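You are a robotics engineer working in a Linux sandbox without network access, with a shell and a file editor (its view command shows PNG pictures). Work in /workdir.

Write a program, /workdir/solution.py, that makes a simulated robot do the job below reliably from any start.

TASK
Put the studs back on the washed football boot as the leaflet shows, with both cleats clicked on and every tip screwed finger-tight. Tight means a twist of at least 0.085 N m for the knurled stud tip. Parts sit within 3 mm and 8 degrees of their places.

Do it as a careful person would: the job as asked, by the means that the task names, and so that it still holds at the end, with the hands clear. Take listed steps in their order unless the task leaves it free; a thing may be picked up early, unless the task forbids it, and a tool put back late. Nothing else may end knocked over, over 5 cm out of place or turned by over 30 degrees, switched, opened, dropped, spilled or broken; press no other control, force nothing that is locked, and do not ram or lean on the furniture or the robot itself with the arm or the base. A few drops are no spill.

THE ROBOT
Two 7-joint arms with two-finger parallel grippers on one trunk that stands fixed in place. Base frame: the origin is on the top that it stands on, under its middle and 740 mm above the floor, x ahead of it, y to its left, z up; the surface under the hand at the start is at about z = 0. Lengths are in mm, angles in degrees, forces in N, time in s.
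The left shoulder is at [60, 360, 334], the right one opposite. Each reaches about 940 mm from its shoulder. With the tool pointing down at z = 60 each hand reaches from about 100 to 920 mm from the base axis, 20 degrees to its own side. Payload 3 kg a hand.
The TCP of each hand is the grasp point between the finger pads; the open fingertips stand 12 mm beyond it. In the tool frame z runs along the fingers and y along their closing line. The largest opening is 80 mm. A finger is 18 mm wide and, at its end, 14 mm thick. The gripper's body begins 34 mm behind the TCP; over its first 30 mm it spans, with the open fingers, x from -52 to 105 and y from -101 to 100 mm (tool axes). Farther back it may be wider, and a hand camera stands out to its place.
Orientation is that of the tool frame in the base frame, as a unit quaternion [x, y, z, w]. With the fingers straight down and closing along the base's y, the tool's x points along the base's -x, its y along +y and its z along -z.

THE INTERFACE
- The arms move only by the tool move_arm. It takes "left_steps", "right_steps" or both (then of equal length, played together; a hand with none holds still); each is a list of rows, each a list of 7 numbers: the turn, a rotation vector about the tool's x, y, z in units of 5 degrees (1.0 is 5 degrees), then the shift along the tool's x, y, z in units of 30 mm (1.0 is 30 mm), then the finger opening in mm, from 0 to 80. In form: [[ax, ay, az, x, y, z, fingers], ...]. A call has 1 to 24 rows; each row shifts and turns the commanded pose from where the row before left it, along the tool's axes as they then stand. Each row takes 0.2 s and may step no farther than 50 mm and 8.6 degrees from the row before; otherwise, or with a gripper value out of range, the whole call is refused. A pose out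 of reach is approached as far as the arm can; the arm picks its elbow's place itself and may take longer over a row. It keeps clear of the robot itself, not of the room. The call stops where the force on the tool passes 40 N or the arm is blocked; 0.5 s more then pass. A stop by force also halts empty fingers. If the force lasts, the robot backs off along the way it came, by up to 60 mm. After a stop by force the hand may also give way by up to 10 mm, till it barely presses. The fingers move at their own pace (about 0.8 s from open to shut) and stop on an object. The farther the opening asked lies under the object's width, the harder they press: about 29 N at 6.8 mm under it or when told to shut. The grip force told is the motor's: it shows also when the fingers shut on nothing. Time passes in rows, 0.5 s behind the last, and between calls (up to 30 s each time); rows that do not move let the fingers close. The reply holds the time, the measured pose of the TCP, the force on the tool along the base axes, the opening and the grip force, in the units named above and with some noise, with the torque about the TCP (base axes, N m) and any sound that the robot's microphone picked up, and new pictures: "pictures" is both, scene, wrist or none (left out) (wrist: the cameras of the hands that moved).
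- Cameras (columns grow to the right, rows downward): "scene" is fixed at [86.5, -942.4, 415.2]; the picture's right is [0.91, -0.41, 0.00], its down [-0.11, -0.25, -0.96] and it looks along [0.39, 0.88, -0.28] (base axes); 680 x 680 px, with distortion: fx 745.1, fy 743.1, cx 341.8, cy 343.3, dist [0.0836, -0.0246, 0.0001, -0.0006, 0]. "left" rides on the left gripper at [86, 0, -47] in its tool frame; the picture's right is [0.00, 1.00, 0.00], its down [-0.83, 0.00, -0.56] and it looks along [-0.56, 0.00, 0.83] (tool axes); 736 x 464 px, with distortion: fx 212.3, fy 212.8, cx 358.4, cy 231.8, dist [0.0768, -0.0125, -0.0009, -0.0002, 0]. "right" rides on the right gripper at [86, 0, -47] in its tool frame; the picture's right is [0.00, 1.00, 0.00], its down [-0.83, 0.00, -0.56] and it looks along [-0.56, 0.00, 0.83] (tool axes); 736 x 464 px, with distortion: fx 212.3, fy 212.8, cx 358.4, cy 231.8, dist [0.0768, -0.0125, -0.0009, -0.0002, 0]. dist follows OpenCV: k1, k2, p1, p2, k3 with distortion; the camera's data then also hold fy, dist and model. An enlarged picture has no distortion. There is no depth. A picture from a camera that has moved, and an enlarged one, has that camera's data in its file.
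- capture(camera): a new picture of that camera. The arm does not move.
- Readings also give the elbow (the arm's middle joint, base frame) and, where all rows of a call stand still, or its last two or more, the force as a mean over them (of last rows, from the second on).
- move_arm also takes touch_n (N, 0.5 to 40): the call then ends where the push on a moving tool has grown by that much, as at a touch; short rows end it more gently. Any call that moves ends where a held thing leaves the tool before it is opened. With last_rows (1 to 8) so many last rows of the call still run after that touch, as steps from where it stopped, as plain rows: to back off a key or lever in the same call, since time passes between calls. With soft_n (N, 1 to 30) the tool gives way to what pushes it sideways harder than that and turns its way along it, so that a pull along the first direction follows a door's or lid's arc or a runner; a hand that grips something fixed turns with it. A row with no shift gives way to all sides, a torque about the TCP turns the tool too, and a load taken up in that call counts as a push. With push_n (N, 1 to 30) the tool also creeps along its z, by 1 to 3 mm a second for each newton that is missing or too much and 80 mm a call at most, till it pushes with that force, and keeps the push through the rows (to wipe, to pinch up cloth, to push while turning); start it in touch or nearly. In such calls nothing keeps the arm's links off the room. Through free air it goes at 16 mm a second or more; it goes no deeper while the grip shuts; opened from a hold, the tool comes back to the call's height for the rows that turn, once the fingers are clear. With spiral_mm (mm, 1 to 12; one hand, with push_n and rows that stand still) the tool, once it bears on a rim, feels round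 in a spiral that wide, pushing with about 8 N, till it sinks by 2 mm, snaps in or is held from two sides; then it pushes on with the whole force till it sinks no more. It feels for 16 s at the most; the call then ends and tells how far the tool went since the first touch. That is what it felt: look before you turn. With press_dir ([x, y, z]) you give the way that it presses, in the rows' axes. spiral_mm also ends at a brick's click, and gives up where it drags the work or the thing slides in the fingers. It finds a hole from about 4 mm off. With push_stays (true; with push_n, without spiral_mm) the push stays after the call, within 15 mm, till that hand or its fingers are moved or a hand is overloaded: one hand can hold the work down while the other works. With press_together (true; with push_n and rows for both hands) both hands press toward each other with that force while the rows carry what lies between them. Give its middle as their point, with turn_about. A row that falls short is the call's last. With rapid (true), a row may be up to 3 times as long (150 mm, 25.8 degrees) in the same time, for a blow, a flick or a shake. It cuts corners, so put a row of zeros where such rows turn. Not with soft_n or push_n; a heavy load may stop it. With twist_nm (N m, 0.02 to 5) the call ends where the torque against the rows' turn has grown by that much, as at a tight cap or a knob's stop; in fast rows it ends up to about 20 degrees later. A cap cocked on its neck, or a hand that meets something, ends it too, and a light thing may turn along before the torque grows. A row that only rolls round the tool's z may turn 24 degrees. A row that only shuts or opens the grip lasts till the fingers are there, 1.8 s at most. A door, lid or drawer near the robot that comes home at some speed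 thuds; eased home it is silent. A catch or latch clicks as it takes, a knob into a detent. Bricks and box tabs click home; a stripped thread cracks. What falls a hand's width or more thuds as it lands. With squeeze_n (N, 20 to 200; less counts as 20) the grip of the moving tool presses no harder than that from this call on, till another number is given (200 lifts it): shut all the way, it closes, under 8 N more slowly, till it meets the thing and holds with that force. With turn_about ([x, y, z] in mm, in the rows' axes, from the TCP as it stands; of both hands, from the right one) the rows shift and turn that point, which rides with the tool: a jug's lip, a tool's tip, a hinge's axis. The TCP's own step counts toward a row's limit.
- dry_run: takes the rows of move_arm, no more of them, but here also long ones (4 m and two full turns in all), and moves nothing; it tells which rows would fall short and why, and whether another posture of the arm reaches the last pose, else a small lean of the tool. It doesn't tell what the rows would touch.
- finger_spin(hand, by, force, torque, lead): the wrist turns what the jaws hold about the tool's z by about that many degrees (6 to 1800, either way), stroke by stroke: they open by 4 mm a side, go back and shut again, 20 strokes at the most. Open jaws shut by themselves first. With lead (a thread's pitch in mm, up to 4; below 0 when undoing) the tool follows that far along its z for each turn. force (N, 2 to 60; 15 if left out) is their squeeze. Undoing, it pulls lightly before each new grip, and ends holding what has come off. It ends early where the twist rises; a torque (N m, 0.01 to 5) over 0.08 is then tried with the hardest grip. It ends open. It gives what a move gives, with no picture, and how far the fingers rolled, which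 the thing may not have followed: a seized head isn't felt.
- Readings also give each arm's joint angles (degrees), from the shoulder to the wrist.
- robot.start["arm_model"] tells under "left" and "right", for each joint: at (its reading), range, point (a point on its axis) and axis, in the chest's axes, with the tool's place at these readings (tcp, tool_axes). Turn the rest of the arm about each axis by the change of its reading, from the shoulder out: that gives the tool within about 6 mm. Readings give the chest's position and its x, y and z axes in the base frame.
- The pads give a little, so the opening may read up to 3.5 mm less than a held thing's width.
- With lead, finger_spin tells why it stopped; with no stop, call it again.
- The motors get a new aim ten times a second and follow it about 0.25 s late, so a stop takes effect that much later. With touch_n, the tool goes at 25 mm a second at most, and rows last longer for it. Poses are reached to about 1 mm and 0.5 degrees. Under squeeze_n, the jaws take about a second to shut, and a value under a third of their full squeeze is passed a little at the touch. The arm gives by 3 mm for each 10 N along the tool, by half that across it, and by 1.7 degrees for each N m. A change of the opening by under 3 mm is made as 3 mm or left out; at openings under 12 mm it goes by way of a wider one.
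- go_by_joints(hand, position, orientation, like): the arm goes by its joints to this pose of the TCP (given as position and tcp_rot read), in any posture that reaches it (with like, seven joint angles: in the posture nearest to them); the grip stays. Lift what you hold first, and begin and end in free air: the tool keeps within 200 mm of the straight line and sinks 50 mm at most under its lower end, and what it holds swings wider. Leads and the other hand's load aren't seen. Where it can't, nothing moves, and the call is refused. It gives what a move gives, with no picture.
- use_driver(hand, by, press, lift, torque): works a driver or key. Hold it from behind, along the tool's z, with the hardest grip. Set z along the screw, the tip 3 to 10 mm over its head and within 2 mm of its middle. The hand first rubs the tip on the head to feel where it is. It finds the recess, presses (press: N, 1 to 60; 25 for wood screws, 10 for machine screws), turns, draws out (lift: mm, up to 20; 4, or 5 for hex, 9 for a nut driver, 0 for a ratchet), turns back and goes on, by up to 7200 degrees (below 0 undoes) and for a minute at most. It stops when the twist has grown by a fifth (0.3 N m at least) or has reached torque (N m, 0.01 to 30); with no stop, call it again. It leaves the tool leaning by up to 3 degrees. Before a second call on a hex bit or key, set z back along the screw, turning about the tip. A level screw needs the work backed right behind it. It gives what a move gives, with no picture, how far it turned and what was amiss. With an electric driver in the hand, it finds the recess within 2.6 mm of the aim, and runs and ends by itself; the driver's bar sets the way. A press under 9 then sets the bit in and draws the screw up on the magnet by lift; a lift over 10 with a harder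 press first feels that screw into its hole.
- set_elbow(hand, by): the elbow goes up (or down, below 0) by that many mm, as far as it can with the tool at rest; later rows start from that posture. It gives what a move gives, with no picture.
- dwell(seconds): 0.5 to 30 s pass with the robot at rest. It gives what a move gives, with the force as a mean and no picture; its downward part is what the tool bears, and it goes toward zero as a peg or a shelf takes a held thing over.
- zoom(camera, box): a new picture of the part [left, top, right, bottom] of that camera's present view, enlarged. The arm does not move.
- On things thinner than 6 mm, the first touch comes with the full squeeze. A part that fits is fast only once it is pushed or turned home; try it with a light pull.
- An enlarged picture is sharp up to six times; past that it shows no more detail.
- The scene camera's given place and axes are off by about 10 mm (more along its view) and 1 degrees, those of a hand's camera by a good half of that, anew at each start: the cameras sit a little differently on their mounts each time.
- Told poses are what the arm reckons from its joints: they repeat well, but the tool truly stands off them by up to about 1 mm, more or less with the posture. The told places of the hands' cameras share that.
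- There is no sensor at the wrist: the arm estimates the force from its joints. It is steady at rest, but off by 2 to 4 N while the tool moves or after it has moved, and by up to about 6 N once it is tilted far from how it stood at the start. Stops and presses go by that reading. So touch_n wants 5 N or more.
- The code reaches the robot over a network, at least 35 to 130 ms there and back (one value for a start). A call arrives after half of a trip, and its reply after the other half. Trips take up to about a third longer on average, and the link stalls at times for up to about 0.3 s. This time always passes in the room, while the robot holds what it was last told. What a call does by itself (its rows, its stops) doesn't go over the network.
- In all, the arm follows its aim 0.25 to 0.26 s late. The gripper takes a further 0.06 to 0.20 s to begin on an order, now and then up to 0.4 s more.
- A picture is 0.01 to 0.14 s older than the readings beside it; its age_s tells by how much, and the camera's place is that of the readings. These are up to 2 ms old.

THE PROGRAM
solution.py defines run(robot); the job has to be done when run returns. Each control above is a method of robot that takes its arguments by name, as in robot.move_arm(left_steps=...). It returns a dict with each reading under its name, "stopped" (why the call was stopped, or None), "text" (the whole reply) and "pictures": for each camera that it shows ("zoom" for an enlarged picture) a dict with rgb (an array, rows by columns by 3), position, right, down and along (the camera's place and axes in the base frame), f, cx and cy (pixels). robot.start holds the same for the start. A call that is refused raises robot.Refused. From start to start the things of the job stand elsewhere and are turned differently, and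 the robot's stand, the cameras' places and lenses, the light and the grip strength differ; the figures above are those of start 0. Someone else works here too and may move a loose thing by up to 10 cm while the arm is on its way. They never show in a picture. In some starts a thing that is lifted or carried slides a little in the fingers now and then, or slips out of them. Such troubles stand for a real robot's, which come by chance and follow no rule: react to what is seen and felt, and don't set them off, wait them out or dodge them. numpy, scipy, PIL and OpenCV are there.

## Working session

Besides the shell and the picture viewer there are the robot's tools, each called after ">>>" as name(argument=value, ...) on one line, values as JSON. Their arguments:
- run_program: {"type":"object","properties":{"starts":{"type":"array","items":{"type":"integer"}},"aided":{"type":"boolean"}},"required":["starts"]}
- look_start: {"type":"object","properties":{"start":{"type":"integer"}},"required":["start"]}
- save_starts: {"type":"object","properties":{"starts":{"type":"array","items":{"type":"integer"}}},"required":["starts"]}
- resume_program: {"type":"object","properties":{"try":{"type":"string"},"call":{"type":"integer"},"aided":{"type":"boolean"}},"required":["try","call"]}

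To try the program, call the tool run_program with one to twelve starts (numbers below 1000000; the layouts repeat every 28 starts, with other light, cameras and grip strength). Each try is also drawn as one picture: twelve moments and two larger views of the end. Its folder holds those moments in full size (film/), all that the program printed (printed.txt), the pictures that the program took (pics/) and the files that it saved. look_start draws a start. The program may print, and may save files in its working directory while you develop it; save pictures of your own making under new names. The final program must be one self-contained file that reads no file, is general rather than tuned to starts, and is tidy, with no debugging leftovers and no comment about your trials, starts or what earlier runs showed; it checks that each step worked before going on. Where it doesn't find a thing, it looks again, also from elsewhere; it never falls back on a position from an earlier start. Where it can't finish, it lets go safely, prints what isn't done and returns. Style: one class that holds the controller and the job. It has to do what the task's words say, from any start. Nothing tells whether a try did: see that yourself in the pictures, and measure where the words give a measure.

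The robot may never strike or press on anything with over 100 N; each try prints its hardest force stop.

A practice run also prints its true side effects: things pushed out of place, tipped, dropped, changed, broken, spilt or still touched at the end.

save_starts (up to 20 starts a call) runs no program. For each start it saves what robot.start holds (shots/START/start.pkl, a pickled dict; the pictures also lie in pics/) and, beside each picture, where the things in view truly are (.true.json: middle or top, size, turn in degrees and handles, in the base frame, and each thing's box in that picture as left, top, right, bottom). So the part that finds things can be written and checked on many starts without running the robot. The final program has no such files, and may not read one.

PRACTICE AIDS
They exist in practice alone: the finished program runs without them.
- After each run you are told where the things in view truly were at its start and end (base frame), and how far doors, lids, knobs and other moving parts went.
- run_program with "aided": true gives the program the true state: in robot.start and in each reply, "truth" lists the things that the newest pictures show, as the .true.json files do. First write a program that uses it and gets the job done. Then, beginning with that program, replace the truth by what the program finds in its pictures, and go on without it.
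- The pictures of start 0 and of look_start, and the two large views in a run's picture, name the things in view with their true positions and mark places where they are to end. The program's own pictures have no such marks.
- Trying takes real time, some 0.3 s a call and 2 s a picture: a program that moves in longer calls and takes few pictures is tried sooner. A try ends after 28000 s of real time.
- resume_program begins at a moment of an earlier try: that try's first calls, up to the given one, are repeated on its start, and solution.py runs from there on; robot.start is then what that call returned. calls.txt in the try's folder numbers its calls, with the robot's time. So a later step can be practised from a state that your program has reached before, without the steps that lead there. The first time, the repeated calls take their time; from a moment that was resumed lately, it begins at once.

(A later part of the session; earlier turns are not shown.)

```bash
cd /workdir && sed -n 1480,1772p job.py
```

```text
            tilts = [tilt for tilt in lean - np.sign(lean) * slacks if -52 < tilt < 62]
            plans = self.releases(hand, held, tilts, spare)
            self.memo[key] = next((plan for plan in plans if self.straight_grip(plan["part"], hands)), None)
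        return self.memo.get(key)

    def plan_lying(self, hand, held, spare):
        """A plan to lay a held part down where a slanted grip can stand it up next, or None."""
        lean = self.lean_of(held)
        tilt = np.clip(lean - np.copysign(90, lean), -28, 44)
        for plan in itertools.islice(self.releases(hand, held, [tilt], spare, every=True), 80):
            if self.tilt_of(plan["part"]) > 90 or any(
                    self.plan_standing(grip["hand"], grip["held"], HANDS, spare)
                    for grip in self.grips(plan["part"], (50, 47, 44, -30), only_roomy=True)):
                return plan
        return None

    def plan_fetch(self, parts, hands):
        """The plan for a straight grip on one of the parts, else for one that leads to it, else for any, or None."""
        self.memo = {}
        for part in parts:
            plan = self.straight_grip(part, hands)
            if plan:
                return plan
        for standing, part in itertools.product((True, False), parts):
            for plan in itertools.islice(self.grips(part, TILTS), None if standing else 12):
                if (self.plan_standing(plan["hand"], plan["held"], HANDS if self.tilt_of(part) else hands, part["at"])
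                        if standing else self.plan_lying(plan["hand"], plan["held"], part["at"])):
                    return plan
                if standing and self.tilt_of(part) > 150:
                    break
        anyhow = (plan for part in parts if self.tilt_of(part) for plan in self.grips(part, TILTS, anyhow=True))
        return next(anyhow, None)

    def choose(self, kind, hands):
        """The plan for the next grip toward a part of this kind. It looks around if there is none.

        Any part that lies on the sole or in a cramped place comes first, since every stud takes more of the room.
        A part at which three tries have failed comes last.
        """
        def stubborn(part):
            return sum(np.linalg.norm(plan["places"][0] - part["at"]) < 25 for plan in self.failed) >= 3

        for _ in itertools.chain([None], self.look_around()):
            wanted = [part for part in self.loose if part["kind"] in dict(self.pending()) and part["merit"] == SURE]
            urgent = [part for part in wanted
                      if part["at"][2] > SOLE or not any(self.grips(part, TILTS, only_roomy=True))]
            kindred = [part for part in self.loose if part["kind"] == kind]
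            for parts, last in ((urgent, False), (kindred, False), (kindred, True)):
                plan = self.plan_fetch([part for part in parts if stubborn(part) == last], hands)
                if plan:
                    return plan
        self.blanks = []
        raise Trouble(f"no {NAMES[kind]} is to be found within reach")

    def pick(self, plan):
        """Grips a part after a close look. Tells the plan as it went, or None if the look showed something else."""
        hand, listed = plan["hand"], plan["part"]
        self.fingers(hand, plan["opening"])
        self.enter(plan)
        part = self.examine(hand, listed)
        if part and self.alike(part, listed):
            swing = np.angle(complex(*part["axis"][:2]) * complex(*listed["axis"][:2]).conjugate(), deg=True)
            turns = [swing] if self.tilt_of(part) % 180 else (0, -2, 2, -4, 4)
            ways = [self.grip_way(part, plan["grip"] + [turn, 0, 0, 0, 0], plan["veer"]) for turn in turns]
            plan = self.best_plan(hand, ways) or (plan if np.linalg.norm(part["at"] - listed["at"]) < 1.2 else None)
        else:
            plan = None
        if plan is None:
            self.leave(hand)
            if part is None:
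                self.survey([listed["at"]])
            return None
        self.advance(plan, 1)
        self.descend(hand, plan["places"][0], (7, 5, 3.2, 1.6, 0))
        if (abs(self.pose(hand)[0] - plan["places"][0]) > [2.5, 2.5, 1.5]).any():
            raise Trouble(f"the fingers met something beside the {NAMES[part['kind']]}")
        width = self.fingers(hand, 0)
        if width < EMPTY or self.tilt_of(part) == 0 and abs(width - SHAPES[part["kind"]]["width"] - 0.3) > 1.8:
            self.fingers(hand, plan["opening"])
            raise Trouble(f"the fingers missed the {NAMES[part['kind']]}")
        self.loose = [known for known in self.loose if known is not part]
        self.held[hand] = self.between_pads(part, *self.pose(hand))
        self.leave(hand)
        return plan

    def check_grip(self, hand):
        """Looks at the part in the fingers and notes how it sits there."""
        place, axes = self.pose(hand)
        part = self.in_room(self.held[hand], place, axes)
        jaws = place, axes, self.state[f"{hand}_width"]
        picture = self.cut_out(self.zoom(hand, part["at"], 14), part["at"], 18, 9)
        guesses = [{**part, "axis": Rotation.from_rotvec(swing * axes[:, 1], degrees=True).apply(part["axis"])}
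                   for swing in (0, -10, 10, -20, 20, -35, 35)]
        guesses = self.search(picture, guesses, 6, jaws, axes[:, :2].T * [[1], [0.15]])
        part = max((self.refine(picture, guess, (axes * [3, 0.6, 0.3]).T, axes[:, 1], jaws) for guess in guesses[:3]),
                   key=itemgetter("fit"))
        self.held[hand] = self.in_tool(part, place, axes)
        return self.held[hand]

    def put_aside(self, hand, hands):
        """Sets the held part down where it can be gripped better."""
        held = self.check_grip(hand)
        self.memo = {}
        plan = (self.plan_standing(hand, held, hands, None) or self.plan_standing(hand, held, HANDS, None)
                or self.plan_lying(hand, held, None) or next(self.releases(hand, held, [0], None), None))
        if plan is None:
            raise Trouble(f"there is no room to set the {NAMES[held['kind']]} down")
        self.enter(plan)
        self.advance(plan, 1)
        self.feel_down(hand, max(plan["places"][0][2] - 1.5, plan["floor"]))
        self.held[hand] = None
        self.fingers(hand, plan["opening"])
        self.loose.insert(0, plan["part"])
        self.leave(hand)

    def fetch(self, kind, hands):
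        """Gets a part of this kind upright into one of the hands, and tells which."""
        for _ in range(16):
            plan = self.pick(self.choose(kind, hands))
            if plan and plan["part"]["kind"] == kind and not plan["grip"][1:].any() and plan["hand"] in hands:
                return plan["hand"]
            if plan:
                self.put_aside(plan["hand"], hands)
        raise Trouble(f"no {NAMES[kind]} could be gripped upright")

    # ------------------------------------------------------------------ the work on the sole

    def plan_seat(self, hand, kind, seat):
        """The plan to come straight down on a seat with room to roll the wrist, for a tip by a long stroke, or None."""
        places = self.on_sole(hand, seat) + np.outer([12, 20, 30, 42, 58, 72], UP)
        inward = self.unit(self.placed(np.array([0, -20, 0]), self.boot) - places[0] * [1, 1, 0])
        rolls = np.arange(-10, 241, 10) if kind == "tip" else np.arange(-30, 31, 15)
        low, high = self.limits[hand][6]
        idle = self.parked(self.other(hand), places[0])
        plans = []
        for yaw in range(0, 360, 15):
            way = {"places": places, "axes": self.attitude(yaw), "room": places[:, 2] - 190, "cost": 0}
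            plan = self.reach(hand, way)
            if plan is None:
                continue
            rolled = plan["inmost"] + np.outer(rolls, np.eye(7)[6] * MIRROR[hand])
            _, _, tcp, axes = self.links(hand, rolled)
            free = ((self.arm_clearance(hand, rolled, idle) > 5) & (self.hand_clearance(tcp + 25 * UP, axes[6], 24) > 1)
                    & (rolled[:, 6] > low + 15) & (rolled[:, 6] < high - 15))
            stroke = np.r_[-99, rolls][np.argmin(np.r_[free, False])]
            if stroke >= (60 if kind == "tip" else 30):
                awkward = (240 - stroke) / 40 if kind == "tip" else -0.5 * inward @ plan["axes"][:, 0]
                plans.append({**plan, "stroke": stroke - 10, "cost": plan["cost"] + awkward})
        return min(plans, key=COST, default=None)

    def open_bushes(self, seat):
        """The bushes without a tip, the nearest to a seat first."""
        bushes = BUSHES[np.linalg.norm(BUSHES - seat, axis=1).argsort(kind="stable")]
        return bushes[[self.done.get(tuple(bush)) != "tip" for bush in bushes]]

    def sight_bushes(self, hand, bushes):
        """Finds the boot anew by these open bushes. Tells the picture, or None if too few of them show."""
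        picture = self.zoom(hand, self.on_sole(hand, bushes), 20)
        rings = [(bush, *self.bush_ring(picture, self.on_sole(hand, bush), 9, tuple(bush) in self.done))
                 for bush in bushes]
        pairs = np.array([(self.on_sole(hand, bush), ring) for bush, ring, quality in rings if quality > 0.5])
        if len(pairs) < (len(bushes) + 1) // 2:
            return None
        expected, seen = (pairs @ [1, 1j, 0]).T
        spin = np.exp(1j * np.angle(np.vdot(expected - expected.mean(), seen) + 1))
        for sole in [self.boot, *self.sole.values()]:
            middle = (complex(*sole[:2]) - expected.mean()) * spin + seen.mean()
            sole[:3] = middle.real, middle.imag, sole[2] + np.angle(spin, deg=True)
        return picture

    def sight_seat(self, hand, seat):
        """Tells where a seat is, from a look at it or, for a peg, at the bushes around it."""
        bushes = self.open_bushes(seat)
        picture = self.sight_bushes(hand, bushes[:1 if (bushes[0] == seat).all() else 4])
        if picture is None:
            self.adrift = True
            raise Trouble("the bushes are not where they were")
        if tuple(seat) in self.done.keys() - self.doubted and self.bare(picture, self.on_sole(hand, seat)):
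            self.doubted.add(tuple(seat))
            raise Trouble(f"the {NAMES[self.done.pop(tuple(seat))]} has come off its bush")
        return self.on_sole(hand, seat)

    def bare(self, picture, bush):
        """Whether the green sole shows on both sides of a bush, where a collar would be."""
        away = np.degrees(np.arctan2(*(bush - self.viewpoint(picture)[0])[1::-1]))
        flanks = np.array([self.turn(2, away + np.r_[-120:-59:5, 60:121:5]) @ [radius, 0, TOPS["white"]]
                           for radius in (6.7, 7.3, 7.9)])
        return (self.greenness(self.sample(picture, bush + flanks)) > 0.08).mean() > 0.45

    def sunk(self, hand, seat):
        """How far the held part's foot is under the top of its seat."""
        foot = self.underside(self.in_room(self.held[hand], *self.pose(hand))) - self.sole[hand][3]
        return seat[2] + RIM * (self.held[hand]["kind"] != "cleat") - foot

    def offer(self, hand, seat):
        """Lowers the held part onto its seat till it touches.

        Unless the part has slid, the look before the grip tells best where it sits across the pads.
        """
        plan, gripped = self.inside[hand], self.held[hand]
        kind, seen = gripped["kind"], self.check_grip(hand)
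        sight = seen["at"] - self.lens[hand]["position"]
        change = seen["at"] - gripped["at"]
        slide = change - sight * change[2] / sight[2]
        if (seen["fit"] < 0.35 or min(abs(change[0]), abs(slide[0])) > (2.2 if kind == "tip" else 3.0)
                or abs(self.lean_of(seen)) > 7 or abs(self.state[f"{hand}_width"] - SHAPES[kind]["width"]) > 0.9):
            raise Trouble(f"the {NAMES[kind]} has shifted in the fingers")
        self.held[hand] = {**gripped, "at": gripped["at"] + slide * [0.25, 1, 0]}
        place = self.sight_seat(hand, seat) - plan["axes"] @ self.held[hand]["at"]
        place[2] = self.pose(hand)[0][2] + self.sunk(hand, seat)
        self.glide(hand, place + 18 * UP, plan["axes"])
        self.descend(hand, place, (13, 9, 5.5, 3))
        for _ in range(3):
            if self.sunk(hand, seat) < 0:
                self.feel_down(hand, place[2] - 10)

    def press(self, hand, force, rolls=(0,) * 6):
        """Pushes along the tool with a steady force while it rolls by these steps."""
        rows = [[0, 0, roll / 5, 0, 0, 0, self.opening[hand]] for roll in rolls]
        self.call("move_arm", **{f"{hand}_steps": rows}, push_n=force)

    def wriggle(self, hand, seat, depth):
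        """Twists the held part to and fro under a light push till it has slid so deep onto its seat."""
        for _ in range(4):
            if self.sunk(hand, seat) < depth:
                self.press(hand, 8, WRIGGLE)
        if self.sunk(hand, seat) < depth:
            raise Trouble(f"the {NAMES[self.held[hand]['kind']]} does not go onto its seat")

    def let_go(self, hand):
        """Opens the fingers around a part on the sole."""
        self.ease(hand)
        held, self.held[hand] = self.held[hand], None
        self.fingers(hand, SHAPES[held["kind"]]["width"] + 7)

    def click_on(self, hand, seat):
        """Stands the held cleat on its peg and presses it home."""
        self.snapped = False
        self.offer(hand, seat)
        self.wriggle(hand, seat, 1.8)
        self.let_go(hand)
        self.excess(hand, "cleat", seat)
        self.press_home(hand)

    def press_home(self, hand):
        """Presses on the cleat under the shut fingertips, harder each time, till it snaps."""
        for force in (10, 14, 18, 22, 26, 30, 30):
            if not self.snapped:
                self.press(hand, force)
        self.ease(hand)
        if not self.snapped:
            raise Trouble("the cleat does not snap on")

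    def slip_on(self, hand, seat):
        """Slips the held collar over its bush."""
        self.offer(hand, seat)
        self.wriggle(hand, seat, 2.8)
        self.let_go(hand)

    def roll(self, hand, angle, lead=0.0):
        """Rolls the tool about its own axis while it follows a thread of this pitch."""
        count = int(abs(angle) / 23) + 1
        row = [0, 0, angle / count / 5, 0, 0, lead * angle / count / 360 / 30, self.opening[hand]]
        if self.call("move_arm", **{f"{hand}_steps": [row] * count})["stopped"]:
            raise Trouble(f"the {hand} wrist was stopped in its turn")

    def screw_in(self, hand, seat):
        """Starts the held tip in its bush, runs it most of the way down in long strokes, and tightens it."""
        plan = self.inside[hand]
        self.offer(hand, seat)
        if self.sunk(hand, seat) < -2.2:
            raise Trouble("the tip does not reach its bush")
        self.held[hand] = None
        self.glide(hand, self.pose(hand)[0] - UP)
        strokes = int(np.ceil(900 / plan["stroke"]))
        for stroke in range(1, strokes + 1):
            self.roll(hand, 900 / strokes, PITCH)
            level = self.on_sole(hand, seat)[2] + RIM + 19.3 - PITCH * 2.5 * stroke / strokes
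            place = np.r_[self.pose(hand)[0][:2], level]
            self.fingers(hand, 19)
            self.roll(hand, -900 / strokes)
            self.settle(hand, place, plan["axes"])
            if stroke < strokes and abs(self.fingers(hand, 0) - SHAPES["tip"]["width"]) > 2:
                raise Trouble("the tip does not stand in its bush")
        self.tighten(hand)

    def tighten(self, hand):
        """Turns the tip between the fingers on till the wrist feels the twist."""
        self.opening[hand] = 21.0
        for twist in TWISTS[:1] * 4 + TWISTS[1:]:
            reply = self.call("finger_spin", hand=hand, by=400, force=60, torque=twist, lead=PITCH)
            if "rose to the torque" in (reply["stopped"] or ""):
                return
```

View /workdir/runs/054_start223/film.png

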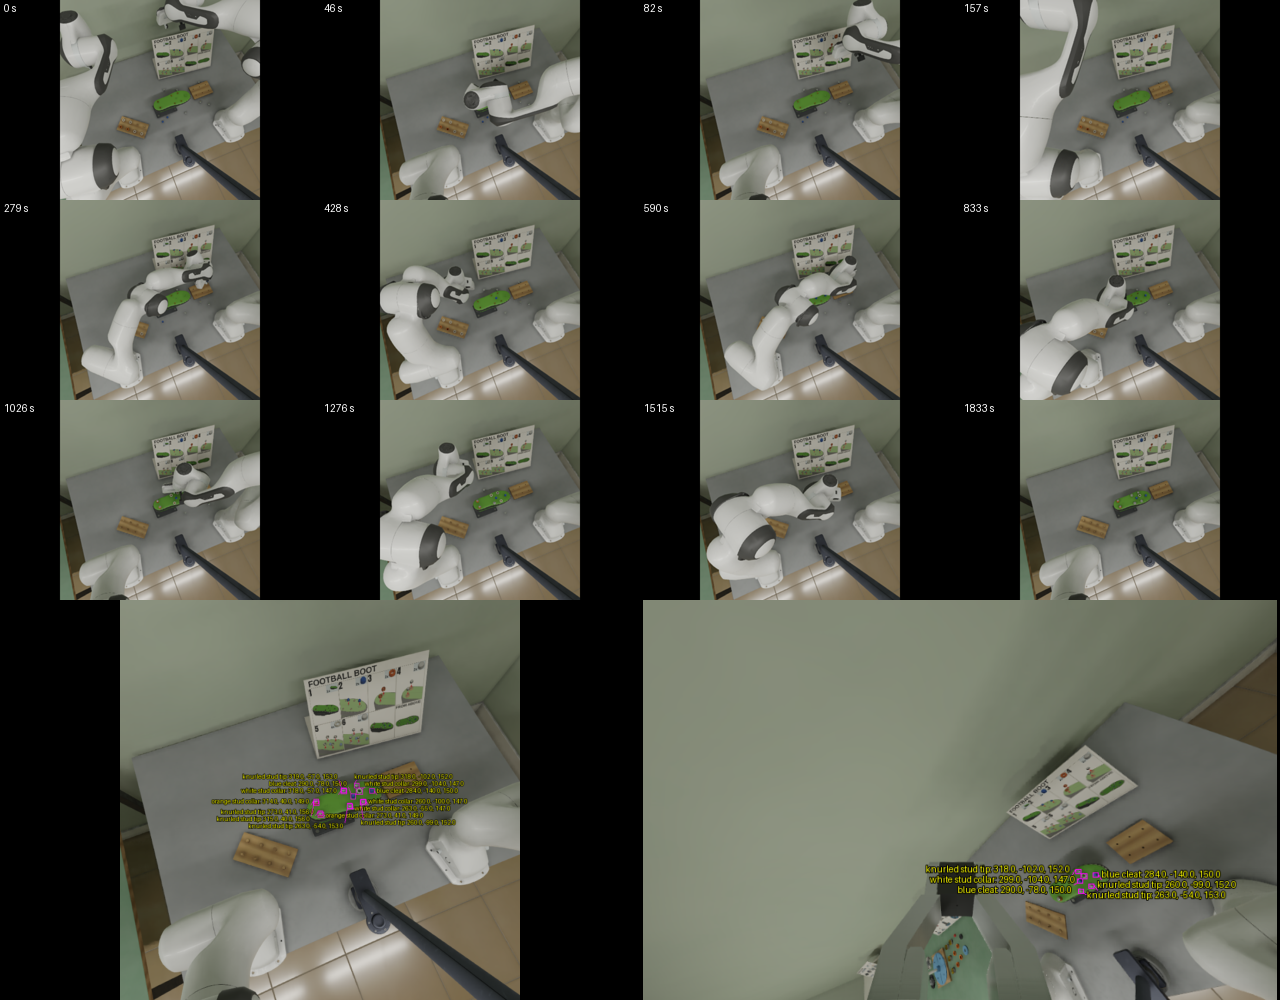

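```bash
cd /workdir && head -c 1500 runs/054_start223/calls.txt; echo; ls runs/054_start223/pics | head -8; ls runs/054_start223/pics | tail -50 | tr '\n' ' '; ls -la --time-style=full-iso runs/054_start*/film.png; cat dbg.py
```

```text
1 2.5 s go_by_joints
2 5.8 s go_by_joints
3 6.9 s dwell
4 6.9 s capture
5 8.1 s zoom
6 8.3 s zoom
7 11.2 s go_by_joints
8 12.2 s dwell
9 12.3 s zoom
10 12.4 s zoom
11 14.9 s go_by_joints
12 16.0 s dwell
13 16.1 s zoom
14 16.2 s zoom
15 17.9 s go_by_joints
16 19.0 s dwell
17 19.1 s zoom
18 19.2 s zoom
19 22.0 s go_by_joints
20 24.3 s go_by_joints
21 25.4 s dwell
22 25.5 s zoom
23 25.6 s zoom
24 28.9 s go_by_joints
25 30.8 s go_by_joints
26 33.2 s go_by_joints
27 34.9 s go_by_joints
28 35.9 s dwell
29 36.0 s capture
30 36.5 s zoom
31 36.6 s zoom
32 39.1 s go_by_joints
33 40.2 s dwell
34 40.3 s zoom
35 40.4 s zoom
36 42.8 s go_by_joints
37 43.9 s dwell
38 44.0 s zoom
39 44.1 s zoom
40 46.0 s go_by_joints
41 47.0 s dwell
42 47.1 s zoom
43 47.2 s zoom
44 50.0 s go_by_joints
45 52.3 s go_by_joints
46 53.4 s dwell
47 53.5 s zoom
48 53.6 s zoom
49 56.5 s go_by_joints
50 58.3 s go_by_joints
51 61.2 s go_by_joints
52 63.8 s go_by_joints
53 64.9 s dwell
54 65.0 s zoom
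55 65.1 s zoom
56 65.2 s zoom
57 65.2 s zoom
58 67.2 s go_by_joints
59 68.3 s dwell
60 68.4 s zoom
61 68.5 s zoom
62 68.6 s zoom
63 68.7 s zoom
64 70.7 s go_by_joints
65 73.3 s go_by_joints
66 76.0 s go_by_joints
67 78.3 s go_by_joints
68 79.3 s dwell
69 79.4 s zoom
70 79.5 s zoom
71 79.6 s zoom
72 79.7 s zoom
73 82.1 s go_by_joints
74 83.1 s dwell
75 83.2 s zoom
76 83.3 s zoom
77 83.4 s zoom
78 83.5 s zoom
79 101.0 s go_by_joints
80 103.6 s go_by_joints
81 104.7 s dwell
82 104.8 s zoom
83 107.7 s go_by_joints
84 110.6 s g
000_left.json
000_left.png
000_right.json
000_right.png
000_scene.json
000_scene.png
005_left.json
005_left.png
637_zoom.json 637_zoom.png 653_zoom.json 653_zoom.png 654_zoom.json 654_zoom.png 674_zoom.json 674_zoom.png 684_zoom.json 684_zoom.png 698_zoom.json 698_zoom.png 713_zoom.json 713_zoom.png 714_zoom.json 714_zoom.png 763_zoom.json 763_zoom.png 773_zoom.json 773_zoom.png 785_zoom.json 785_zoom.png 801_zoom.json 801_zoom.png 802_zoom.json 802_zoom.png 846_zoom.json 846_zoom.png 856_zoom.json 856_zoom.png 870_zoom.json 870_zoom.png 883_zoom.json 883_zoom.png 884_zoom.json 884_zoom.png 930_zoom.json 930_zoom.png 940_zoom.json 940_zoom.png 953_zoom.json 953_zoom.png 969_zoom.json 969_zoom.png 970_zoom.json 970_zoom.png 972_zoom.json 972_zoom.png 988_zoom.json 988_zoom.png -rw-r--r-- 1 agent agent  829649 1970-01-01 00:00:00.000000000 +0000 runs/054_start197/film.png
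-rw-r--r-- 1 agent agent  938187 1970-01-01 00:00:00.000000000 +0000 runs/054_start198/film.png
-rw-r--r-- 1 agent agent  819725 1970-01-01 00:00:00.000000000 +0000 runs/054_start203/film.png
-rw-r--r-- 1 agent agent  834367 1970-01-01 00:00:00.000000000 +0000 runs/054_start205/film.png
-rw-r--r-- 1 agent agent  817686 1970-01-01 00:00:00.000000000 +0000 runs/054_start206/film.png
-rw-r--r-- 1 agent agent  921021 1970-01-01 00:00:00.000000000 +0000 runs/054_start209/film.png
-rw-r--r-- 1 agent agent  897997 1970-01-01 00:00:00.000000000 +0000 runs/054_start210/film.png
-rw-r--r-- 1 agent agent 1016457 1970-01-01 00:00:00.000000000 +0000 runs/054_start214/film.png
-rw-r--r-- 1 agent agent  859523 1970-01-01 00:00:00.000000000 +0000 runs/054_start219/film.png
-rw-r--r-- 1 agent agent  878722 1970-01-01 00:00:00.000000000 +0000 runs/054_start221/film.png
-rw-r--r-- 1 agent agent  916095 1970-01-01 00:00:00.000000000 +0000 runs/054_start222/film.png
-rw-r--r-- 1 agent agent  921843 1970-01-01 00:00:00.000000000 +0000 runs/054_start223/film.png

# ---- development only ----
import pickle, time, traceback, functools
np.set_printoptions(suppress=True, precision=1, linewidth=200)
def short(v):
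        if 'door' in v: return f"<{v['hand'][0]} {np.round(v.get('grip', [])).astype(int)} c{v['cost']:.1f} {short(v['part']) if 'part' in v else ''}>"
        if 'kind' in v: return f"({v['kind']} {v['at']} {np.round(v['axis'], 2).tolist() if abs(v['axis'][2]) < .9995 else ''} {v.get('fit', v.get('merit', 0)):.2f})"
        if 'clock' in v: return str(v['stopped'])
        return str({k: short(x) for k, x in v.items()})
    if isinstance(v, (float, np.floating)): return f'{v:.1f}'
    if isinstance(v, (list, tuple)): return ' '.join(map(short, v))
    return str(v)
LOG = open('log.txt', 'w', buffering=1)
class Dev(BootJob):
    depth = 0
    def log(self, *a): print(f"{self.state['clock']:.0f}", ' ' * self.depth, *a, file=LOG)
    def call(self, control, **kw):
        j7 = self.joints(kw['hand'])[6] if 'hand' in kw else 0
        r = super().call(control, **kw); self.ncall = getattr(self, 'ncall', 0) + 1
        heard = [l for l in r['text'].split('\n') if l.startswith('heard')]
        if heard or r['stopped'] and 'as much as was asked' not in r['stopped'] or control == 'finger_spin' or 'spiral_mm' in kw:
            self.log('!', control, heard, str(r['stopped'])[:110], *([r.get('fingers rolled'), r.get('strokes'), j7, r[kw['hand'] + '_joint angles'][6]] if control == 'finger_spin' else []))
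        return r
    def photograph(self, hand, box=None):
        p = super().photograph(hand, box); self.last = p; return p
    def true_near(self, hand, at):
        if 'truth' not in self.robot.start: return ''
        T = [t for t in self.robot.capture(camera=hand)['truth'] if t['size'][0] < 30]
        if not T: return 'T none'
        t = min(T, key=lambda t: np.linalg.norm(np.array(t['centre']) - at))
        return f"T {t['name'][:5]}{np.array(t['centre']) - at}/{t['tilt']}"
    def tiles(self, spot):
        r = super().tiles(spot)
        if r and 'truth' in self.robot.start:
            self.T = getattr(self, 'T', {})
            for t in self.robot.start['truth'] + self.robot.capture(camera=r[0]['hand'])['truth']: self.T[t['name'], tuple(t['centre'])] = t
        return r
    def choose(self, kind, hands):
        if not self.done and not hasattr(self, 'first'):
            self.first = 1; pickle.dump({**self.snapshot(), 'truth': list(getattr(self, 'T', {}).values())}, open('s00.pkl', 'wb'))
        return super().choose(kind, hands)
    def keep(self, name, **kw):
        self.nkeep = getattr(self, 'nkeep', 0) + 1
        pickle.dump({**self.last, 'rgb': self.last['rgb'].astype('f2'), **kw}, open(f'k{self.nkeep:03d}_{name}.pkl', 'wb'))
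    def snapshot(self):
        return {k: getattr(self, k) for k in ('opening', 'mount', 'lens', 'tint', 'sole', 'boot', 'leaflet', 'boards', 'loose', 'done', 'held', 'inside', 'blanks', 'lost', 'failed', 'begun', 'doubted')}
def traced(name, extra=None):
    def method(self, *a, **kw):
        self.depth += 1; t0 = time.process_time()
        try: r = getattr(BootJob, name)(self, *a, **kw)
        except Exception as e:
            self.depth -= 1; self.log(name, 'RAISED', repr(e)[:150], hs(self, a, 0) if a and isinstance(a[0], str) and a[0] in HANDS else ''); raise
        self.depth -= 1; dt = time.process_time() - t0
        self.log(name, short([x for x in a if not isinstance(x, dict)])[:60].replace('\n', ''), '->', short(r), extra(self, a, r) if extra else '', f'cpu{dt:.0f}' if dt > 5 else '')
        return r
    setattr(Dev, name, method)
def hs(j, a, r):
    h = a[0]; return f"p{np.array(j.state[h + '_position'])} F{np.array(j.state[h + '_ft_force'])} w{j.state[h + '_width']} g{j.state[h + '_grasp_force']}"
def kept(name):
    def f(j, a, r):
        j.keep(name, result=r, args=a, mount=j.mount, pose=j.pose(a[0]), width=j.state[a[0] + '_width'], boards=j.boards, sole=j.sole); return f"k{j.nkeep} w{j.state[a[0] + '_width']} " + (
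            j.true_near(a[0], (r or a[1])['at']) if name == 'examine' else j.true_near(a[0], j.in_room(r, *j.pose(a[0]))['at']) if name == 'check_grip' else '')
    return f
traced('get_bearings', lambda j, a, r: f"mount{np.round(j.mount[a[0]], 2).tolist()} sole{j.sole[a[0]]} leaf{j.leaflet}")
traced('survey', lambda j, a, r: f"{short(j.boards)} " + ' '.join(f"{p['kind'][0]}{p['at'][:2].round().astype(int)}{p['merit']:.1f}" for p in j.loose))
for n in ('excess', 'make_good', 'find_boot_again', 'bare'): traced(n)
def plan_fetch(self, parts, hands):
    t0 = time.process_time(); r = BootJob.plan_fetch(self, parts, hands); dt = time.process_time() - t0
    if parts: self.log('plan_fetch', len(parts), short(r), f'cpu{dt:.0f}' if dt > 5 else '')
    return r
Dev.plan_fetch = plan_fetch
def descend(self, hand, place, heights):
    BootJob.descend(self, hand, place, heights); self.log('  descend', (self.pose(hand)[0] - place) @ self.pose(hand)[1], 'STOP' if self.state['stopped'] else '')
Dev.descend = descend
traced('put_aside', lambda j, a, r: short(j.underway) + j.true_near(a[0], j.underway['part']['at']))
for n in ('examine', 'check_grip', 'sight_seat'): traced(n, kept(n))
for n in ('offer', 'wriggle', 'click_on', 'screw_in'): traced(n, lambda j, a, r: hs(j, a, r) + (f' sunk{j.sunk(*a[:2]):.1f} held{j.held[a[0]]["at"]}' if j.held[a[0]] else ''))
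def quiet(name):
    def method(self, *a, **kw):
        try: return getattr(BootJob, name)(self, *a, **kw)
        except Exception as e:
            h = a[0]['hand'] if isinstance(a[0], dict) else a[0]
            self.log(name, 'RAISED', repr(e)[:150], hs(self, [h], 0), self.joints(h)); raise
    setattr(Dev, name, method)
for n in ('pick', 'travel', 'leave'): quiet(n)
def snap(j, a, r):
    pickle.dump(j.snapshot(), open(f"s{sum(1 + (k == 'tip') for k in j.done.values()):02d}.pkl", 'wb')); return f"DONE boot{j.boot}"
traced('next_step', snap)
def resumed(robot, run, start, snap):
    class Fake: pass
    f = Fake(); f.start = pickle.load(open(f'/workdir/shots/{start}/start.pkl', 'rb')) if start < 28 else pickle.load(open(f'/workdir/runs/{run}_start{start}/start.pkl', 'rb'))
    j = Dev(f); j.robot = robot; j.state = robot.start
    for k, v in pickle.load(open(f'/workdir/runs/{run}_start{start}/s{snap:02d}.pkl', 'rb')).items():
        if k != 'truth': setattr(j, k, v)
    j.first = 1
    return j
def run(robot):
    pickle.dump(robot.start, open('start.pkl', 'wb'))
    j = Dev(robot)
    try: j.run()
    except Exception: traceback.print_exc(limit=-3)
    print('clock', j.state['clock'], 'done', sum(1 + (k == 'tip') for k in j.done.values()))
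```

```bash
cd /workdir && cat mont.py; ls runs/054_start223/pics/*.png | wc -l; ls runs/054_start223/pics/ | grep png | sort -n | tail -62 | tr '\n' ' '; cat runs/054_start223/pics/970_zoom.json; python -c "
from PIL import Image
print(Image.open('runs/054_start223/pics/970_zoom.png').size)"; sed -n '880,1028p' runs/054_start223/calls.txt | awk '{printf "%s:%s:%s ", $1,$2,substr($4,1,4)}'
```

```text
import sys, cv2, numpy as np
out, run = sys.argv[1:3]; ims=[]
for n in sys.argv[3:]:
    import glob
    f=glob.glob(f'runs/{run}/pics/{int(n):03d}_*.png')[0]
    im=cv2.resize(cv2.imread(f),(552,348),interpolation=cv2.INTER_AREA); cv2.putText(im,n,(5,18),0,0.6,(0,255,255),1); ims.append(im)
while len(ims)%2: ims.append(ims[0]*0)
cv2.imwrite(out,np.vstack([np.hstack(ims[i:i+2]) for i in range(0,len(ims),2)]))
115
198_zoom.png 212_zoom.png 213_zoom.png 246_zoom.png 257_zoom.png 275_zoom.png 290_zoom.png 291_zoom.png 322_zoom.png 335_zoom.png 336_zoom.png 358_zoom.png 372_zoom.png 373_zoom.png 395_zoom.png 410_zoom.png 411_zoom.png 465_zoom.png 481_zoom.png 482_zoom.png 530_zoom.png 545_zoom.png 546_zoom.png 565_zoom.png 579_zoom.png 580_zoom.png 601_zoom.png 616_zoom.png 617_zoom.png 637_zoom.png 653_zoom.png 654_zoom.png 674_zoom.png 684_zoom.png 698_zoom.png 713_zoom.png 714_zoom.png 763_zoom.png 773_zoom.png 785_zoom.png 801_zoom.png 802_zoom.png 846_zoom.png 856_zoom.png 870_zoom.png 883_zoom.png 884_zoom.png 930_zoom.png 940_zoom.png 953_zoom.png 969_zoom.png 970_zoom.png 972_zoom.png 988_zoom.png 1014_zoom.png 1015_zoom.png 1016_zoom.png 1017_zoom.png 1021_zoom.png 1025_zoom.png 1039_zoom.png 1040_zoom.png {"position": [233.8, -98.9, 251.8], "right": [0.0033, 1.0, -0.0002], "down": [0.8247, -0.0026, 0.5656], "along": [0.5656, -0.002, -0.8247], "f": 1278.3, "cx": 334.9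, "cy": 130.7, "age_s": 0.023}(736, 461)
880:1572.4:go_b 881:1574.2:go_b 882:1575.5:go_b 883:1576.3:move 884:1578.7:move 885:1581.4:move 886:1582.6:move 887:1583.5:move 888:1584.6:move 889:1586.9:move 890:1587.7:go_b 891:1588.5:move 892:1588.6:zoom 893:1591.5:move 894:1592.2:move 895:1593.0:move 896:1594.0:move 897:1594.8:move 898:1595.6:move 899:1596.8:move 900:1597.7:move 901:1598.7:move 902:1600.7:go_b 903:1603.3:go_b 904:1606.1:go_b 905:1608.7:go_b 906:1609.9:move 907:1610.0:zoom 908:1610.2:zoom 909:1611.0:move 910:1611.1:zoom 911:1614.8:go_b 912:1617.3:go_b 913:1619.8:go_b 914:1621.0:go_b 915:1621.8:move 916:1624.1:move 917:1626.9:move 918:1628.6:move 919:1629.4:move 920:1631.1:move 921:1632.9:move 922:1635.9:go_b 923:1638.7:go_b 924:1639.8:go_b 925:1641.0:move 926:1641.1:zoom 927:1642.1:move 928:1643.1:move 929:1646.2:move 930:1648.4:move 931:1649.2:move 932:1650.2:move 933:1652.9:move 934:1653.7:move 935:1654.8:move 936:1656.9:move 937:1659.9:go_b 938:1662.4:go_b 939:1665.8:go_b 940:1669.0:go_b 941:1670.2:move 942:1670.9:move 943:1671.9:move 944:1675.1:move 945:1676.1:move 946:1678.4:go_b 947:1680.5:go_b 948:1683.0:go_b 949:1684.7:go_b 950:1685.8:dwel 951:1685.8:zoom 952:1685.9:zoom 953:1686.0:zoom 954:1686.1:zoom 955:1693.2:go_b 956:1695.4:go_b 957:1696.5:dwel 958:1696.6:zoom 959:1700.4:move 960:1702.7:go_b 961:1703.4:move 962:1703.5:zoom 963:1706.5:move 964:1707.2:move 965:1708.0:move 966:1708.8:move 967:1709.8:move 968:1710.5:move 969:1711.9:move 970:1712.7:move 971:1713.8:move 972:1715.8:go_b 973:1718.8:go_b 974:1721.9:go_b 975:1723.1:move 976:1723.2:zoom 977:1723.4:zoom 978:1724.2:move 979:1725.3:move 980:1726.5:move 981:1727.5:move 982:1728.5:move 983:1730.9:move 984:1731.6:move 985:1733.8:move 986:1734.8:move 987:1737.0:move 988:1737.8:move 989:1738.5:move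 990:1739.3:move 991:1740.1:move 992:1741.2:move 993:1743.4:move 994:1744.6:move 995:1746.8:move 996:1747.5:move 997:1748.7:move 998:1750.9:move 999:1752.1:move 1000:1754.2:move 1001:1755.0:move 1002:1755.8:move 1003:1756.6:move 1004:1757.3:move 1005:1758.7:move 1006:1760.9:move 1007:1762.1:move 1008:1764.3:move 1009:1765.0:move 1010:1765.8:move 1011:1766.6:move 1012:1767.4:move 1013:1768.5:move 1014:1770.8:move 1015:1772.0:move 1016:1774.2:move 1017:1775.0:move 1018:1775.8:move 1019:1776.5:move 1020:1777.3:move 1021:1797.6:fing 1022:1821.8:fing 1023:1822.6:move 1024:1823.9:move 1025:1827.2:move 1026:1828.2:move 1027:1830.6:go_b 1028:1833.1:go_b 
```

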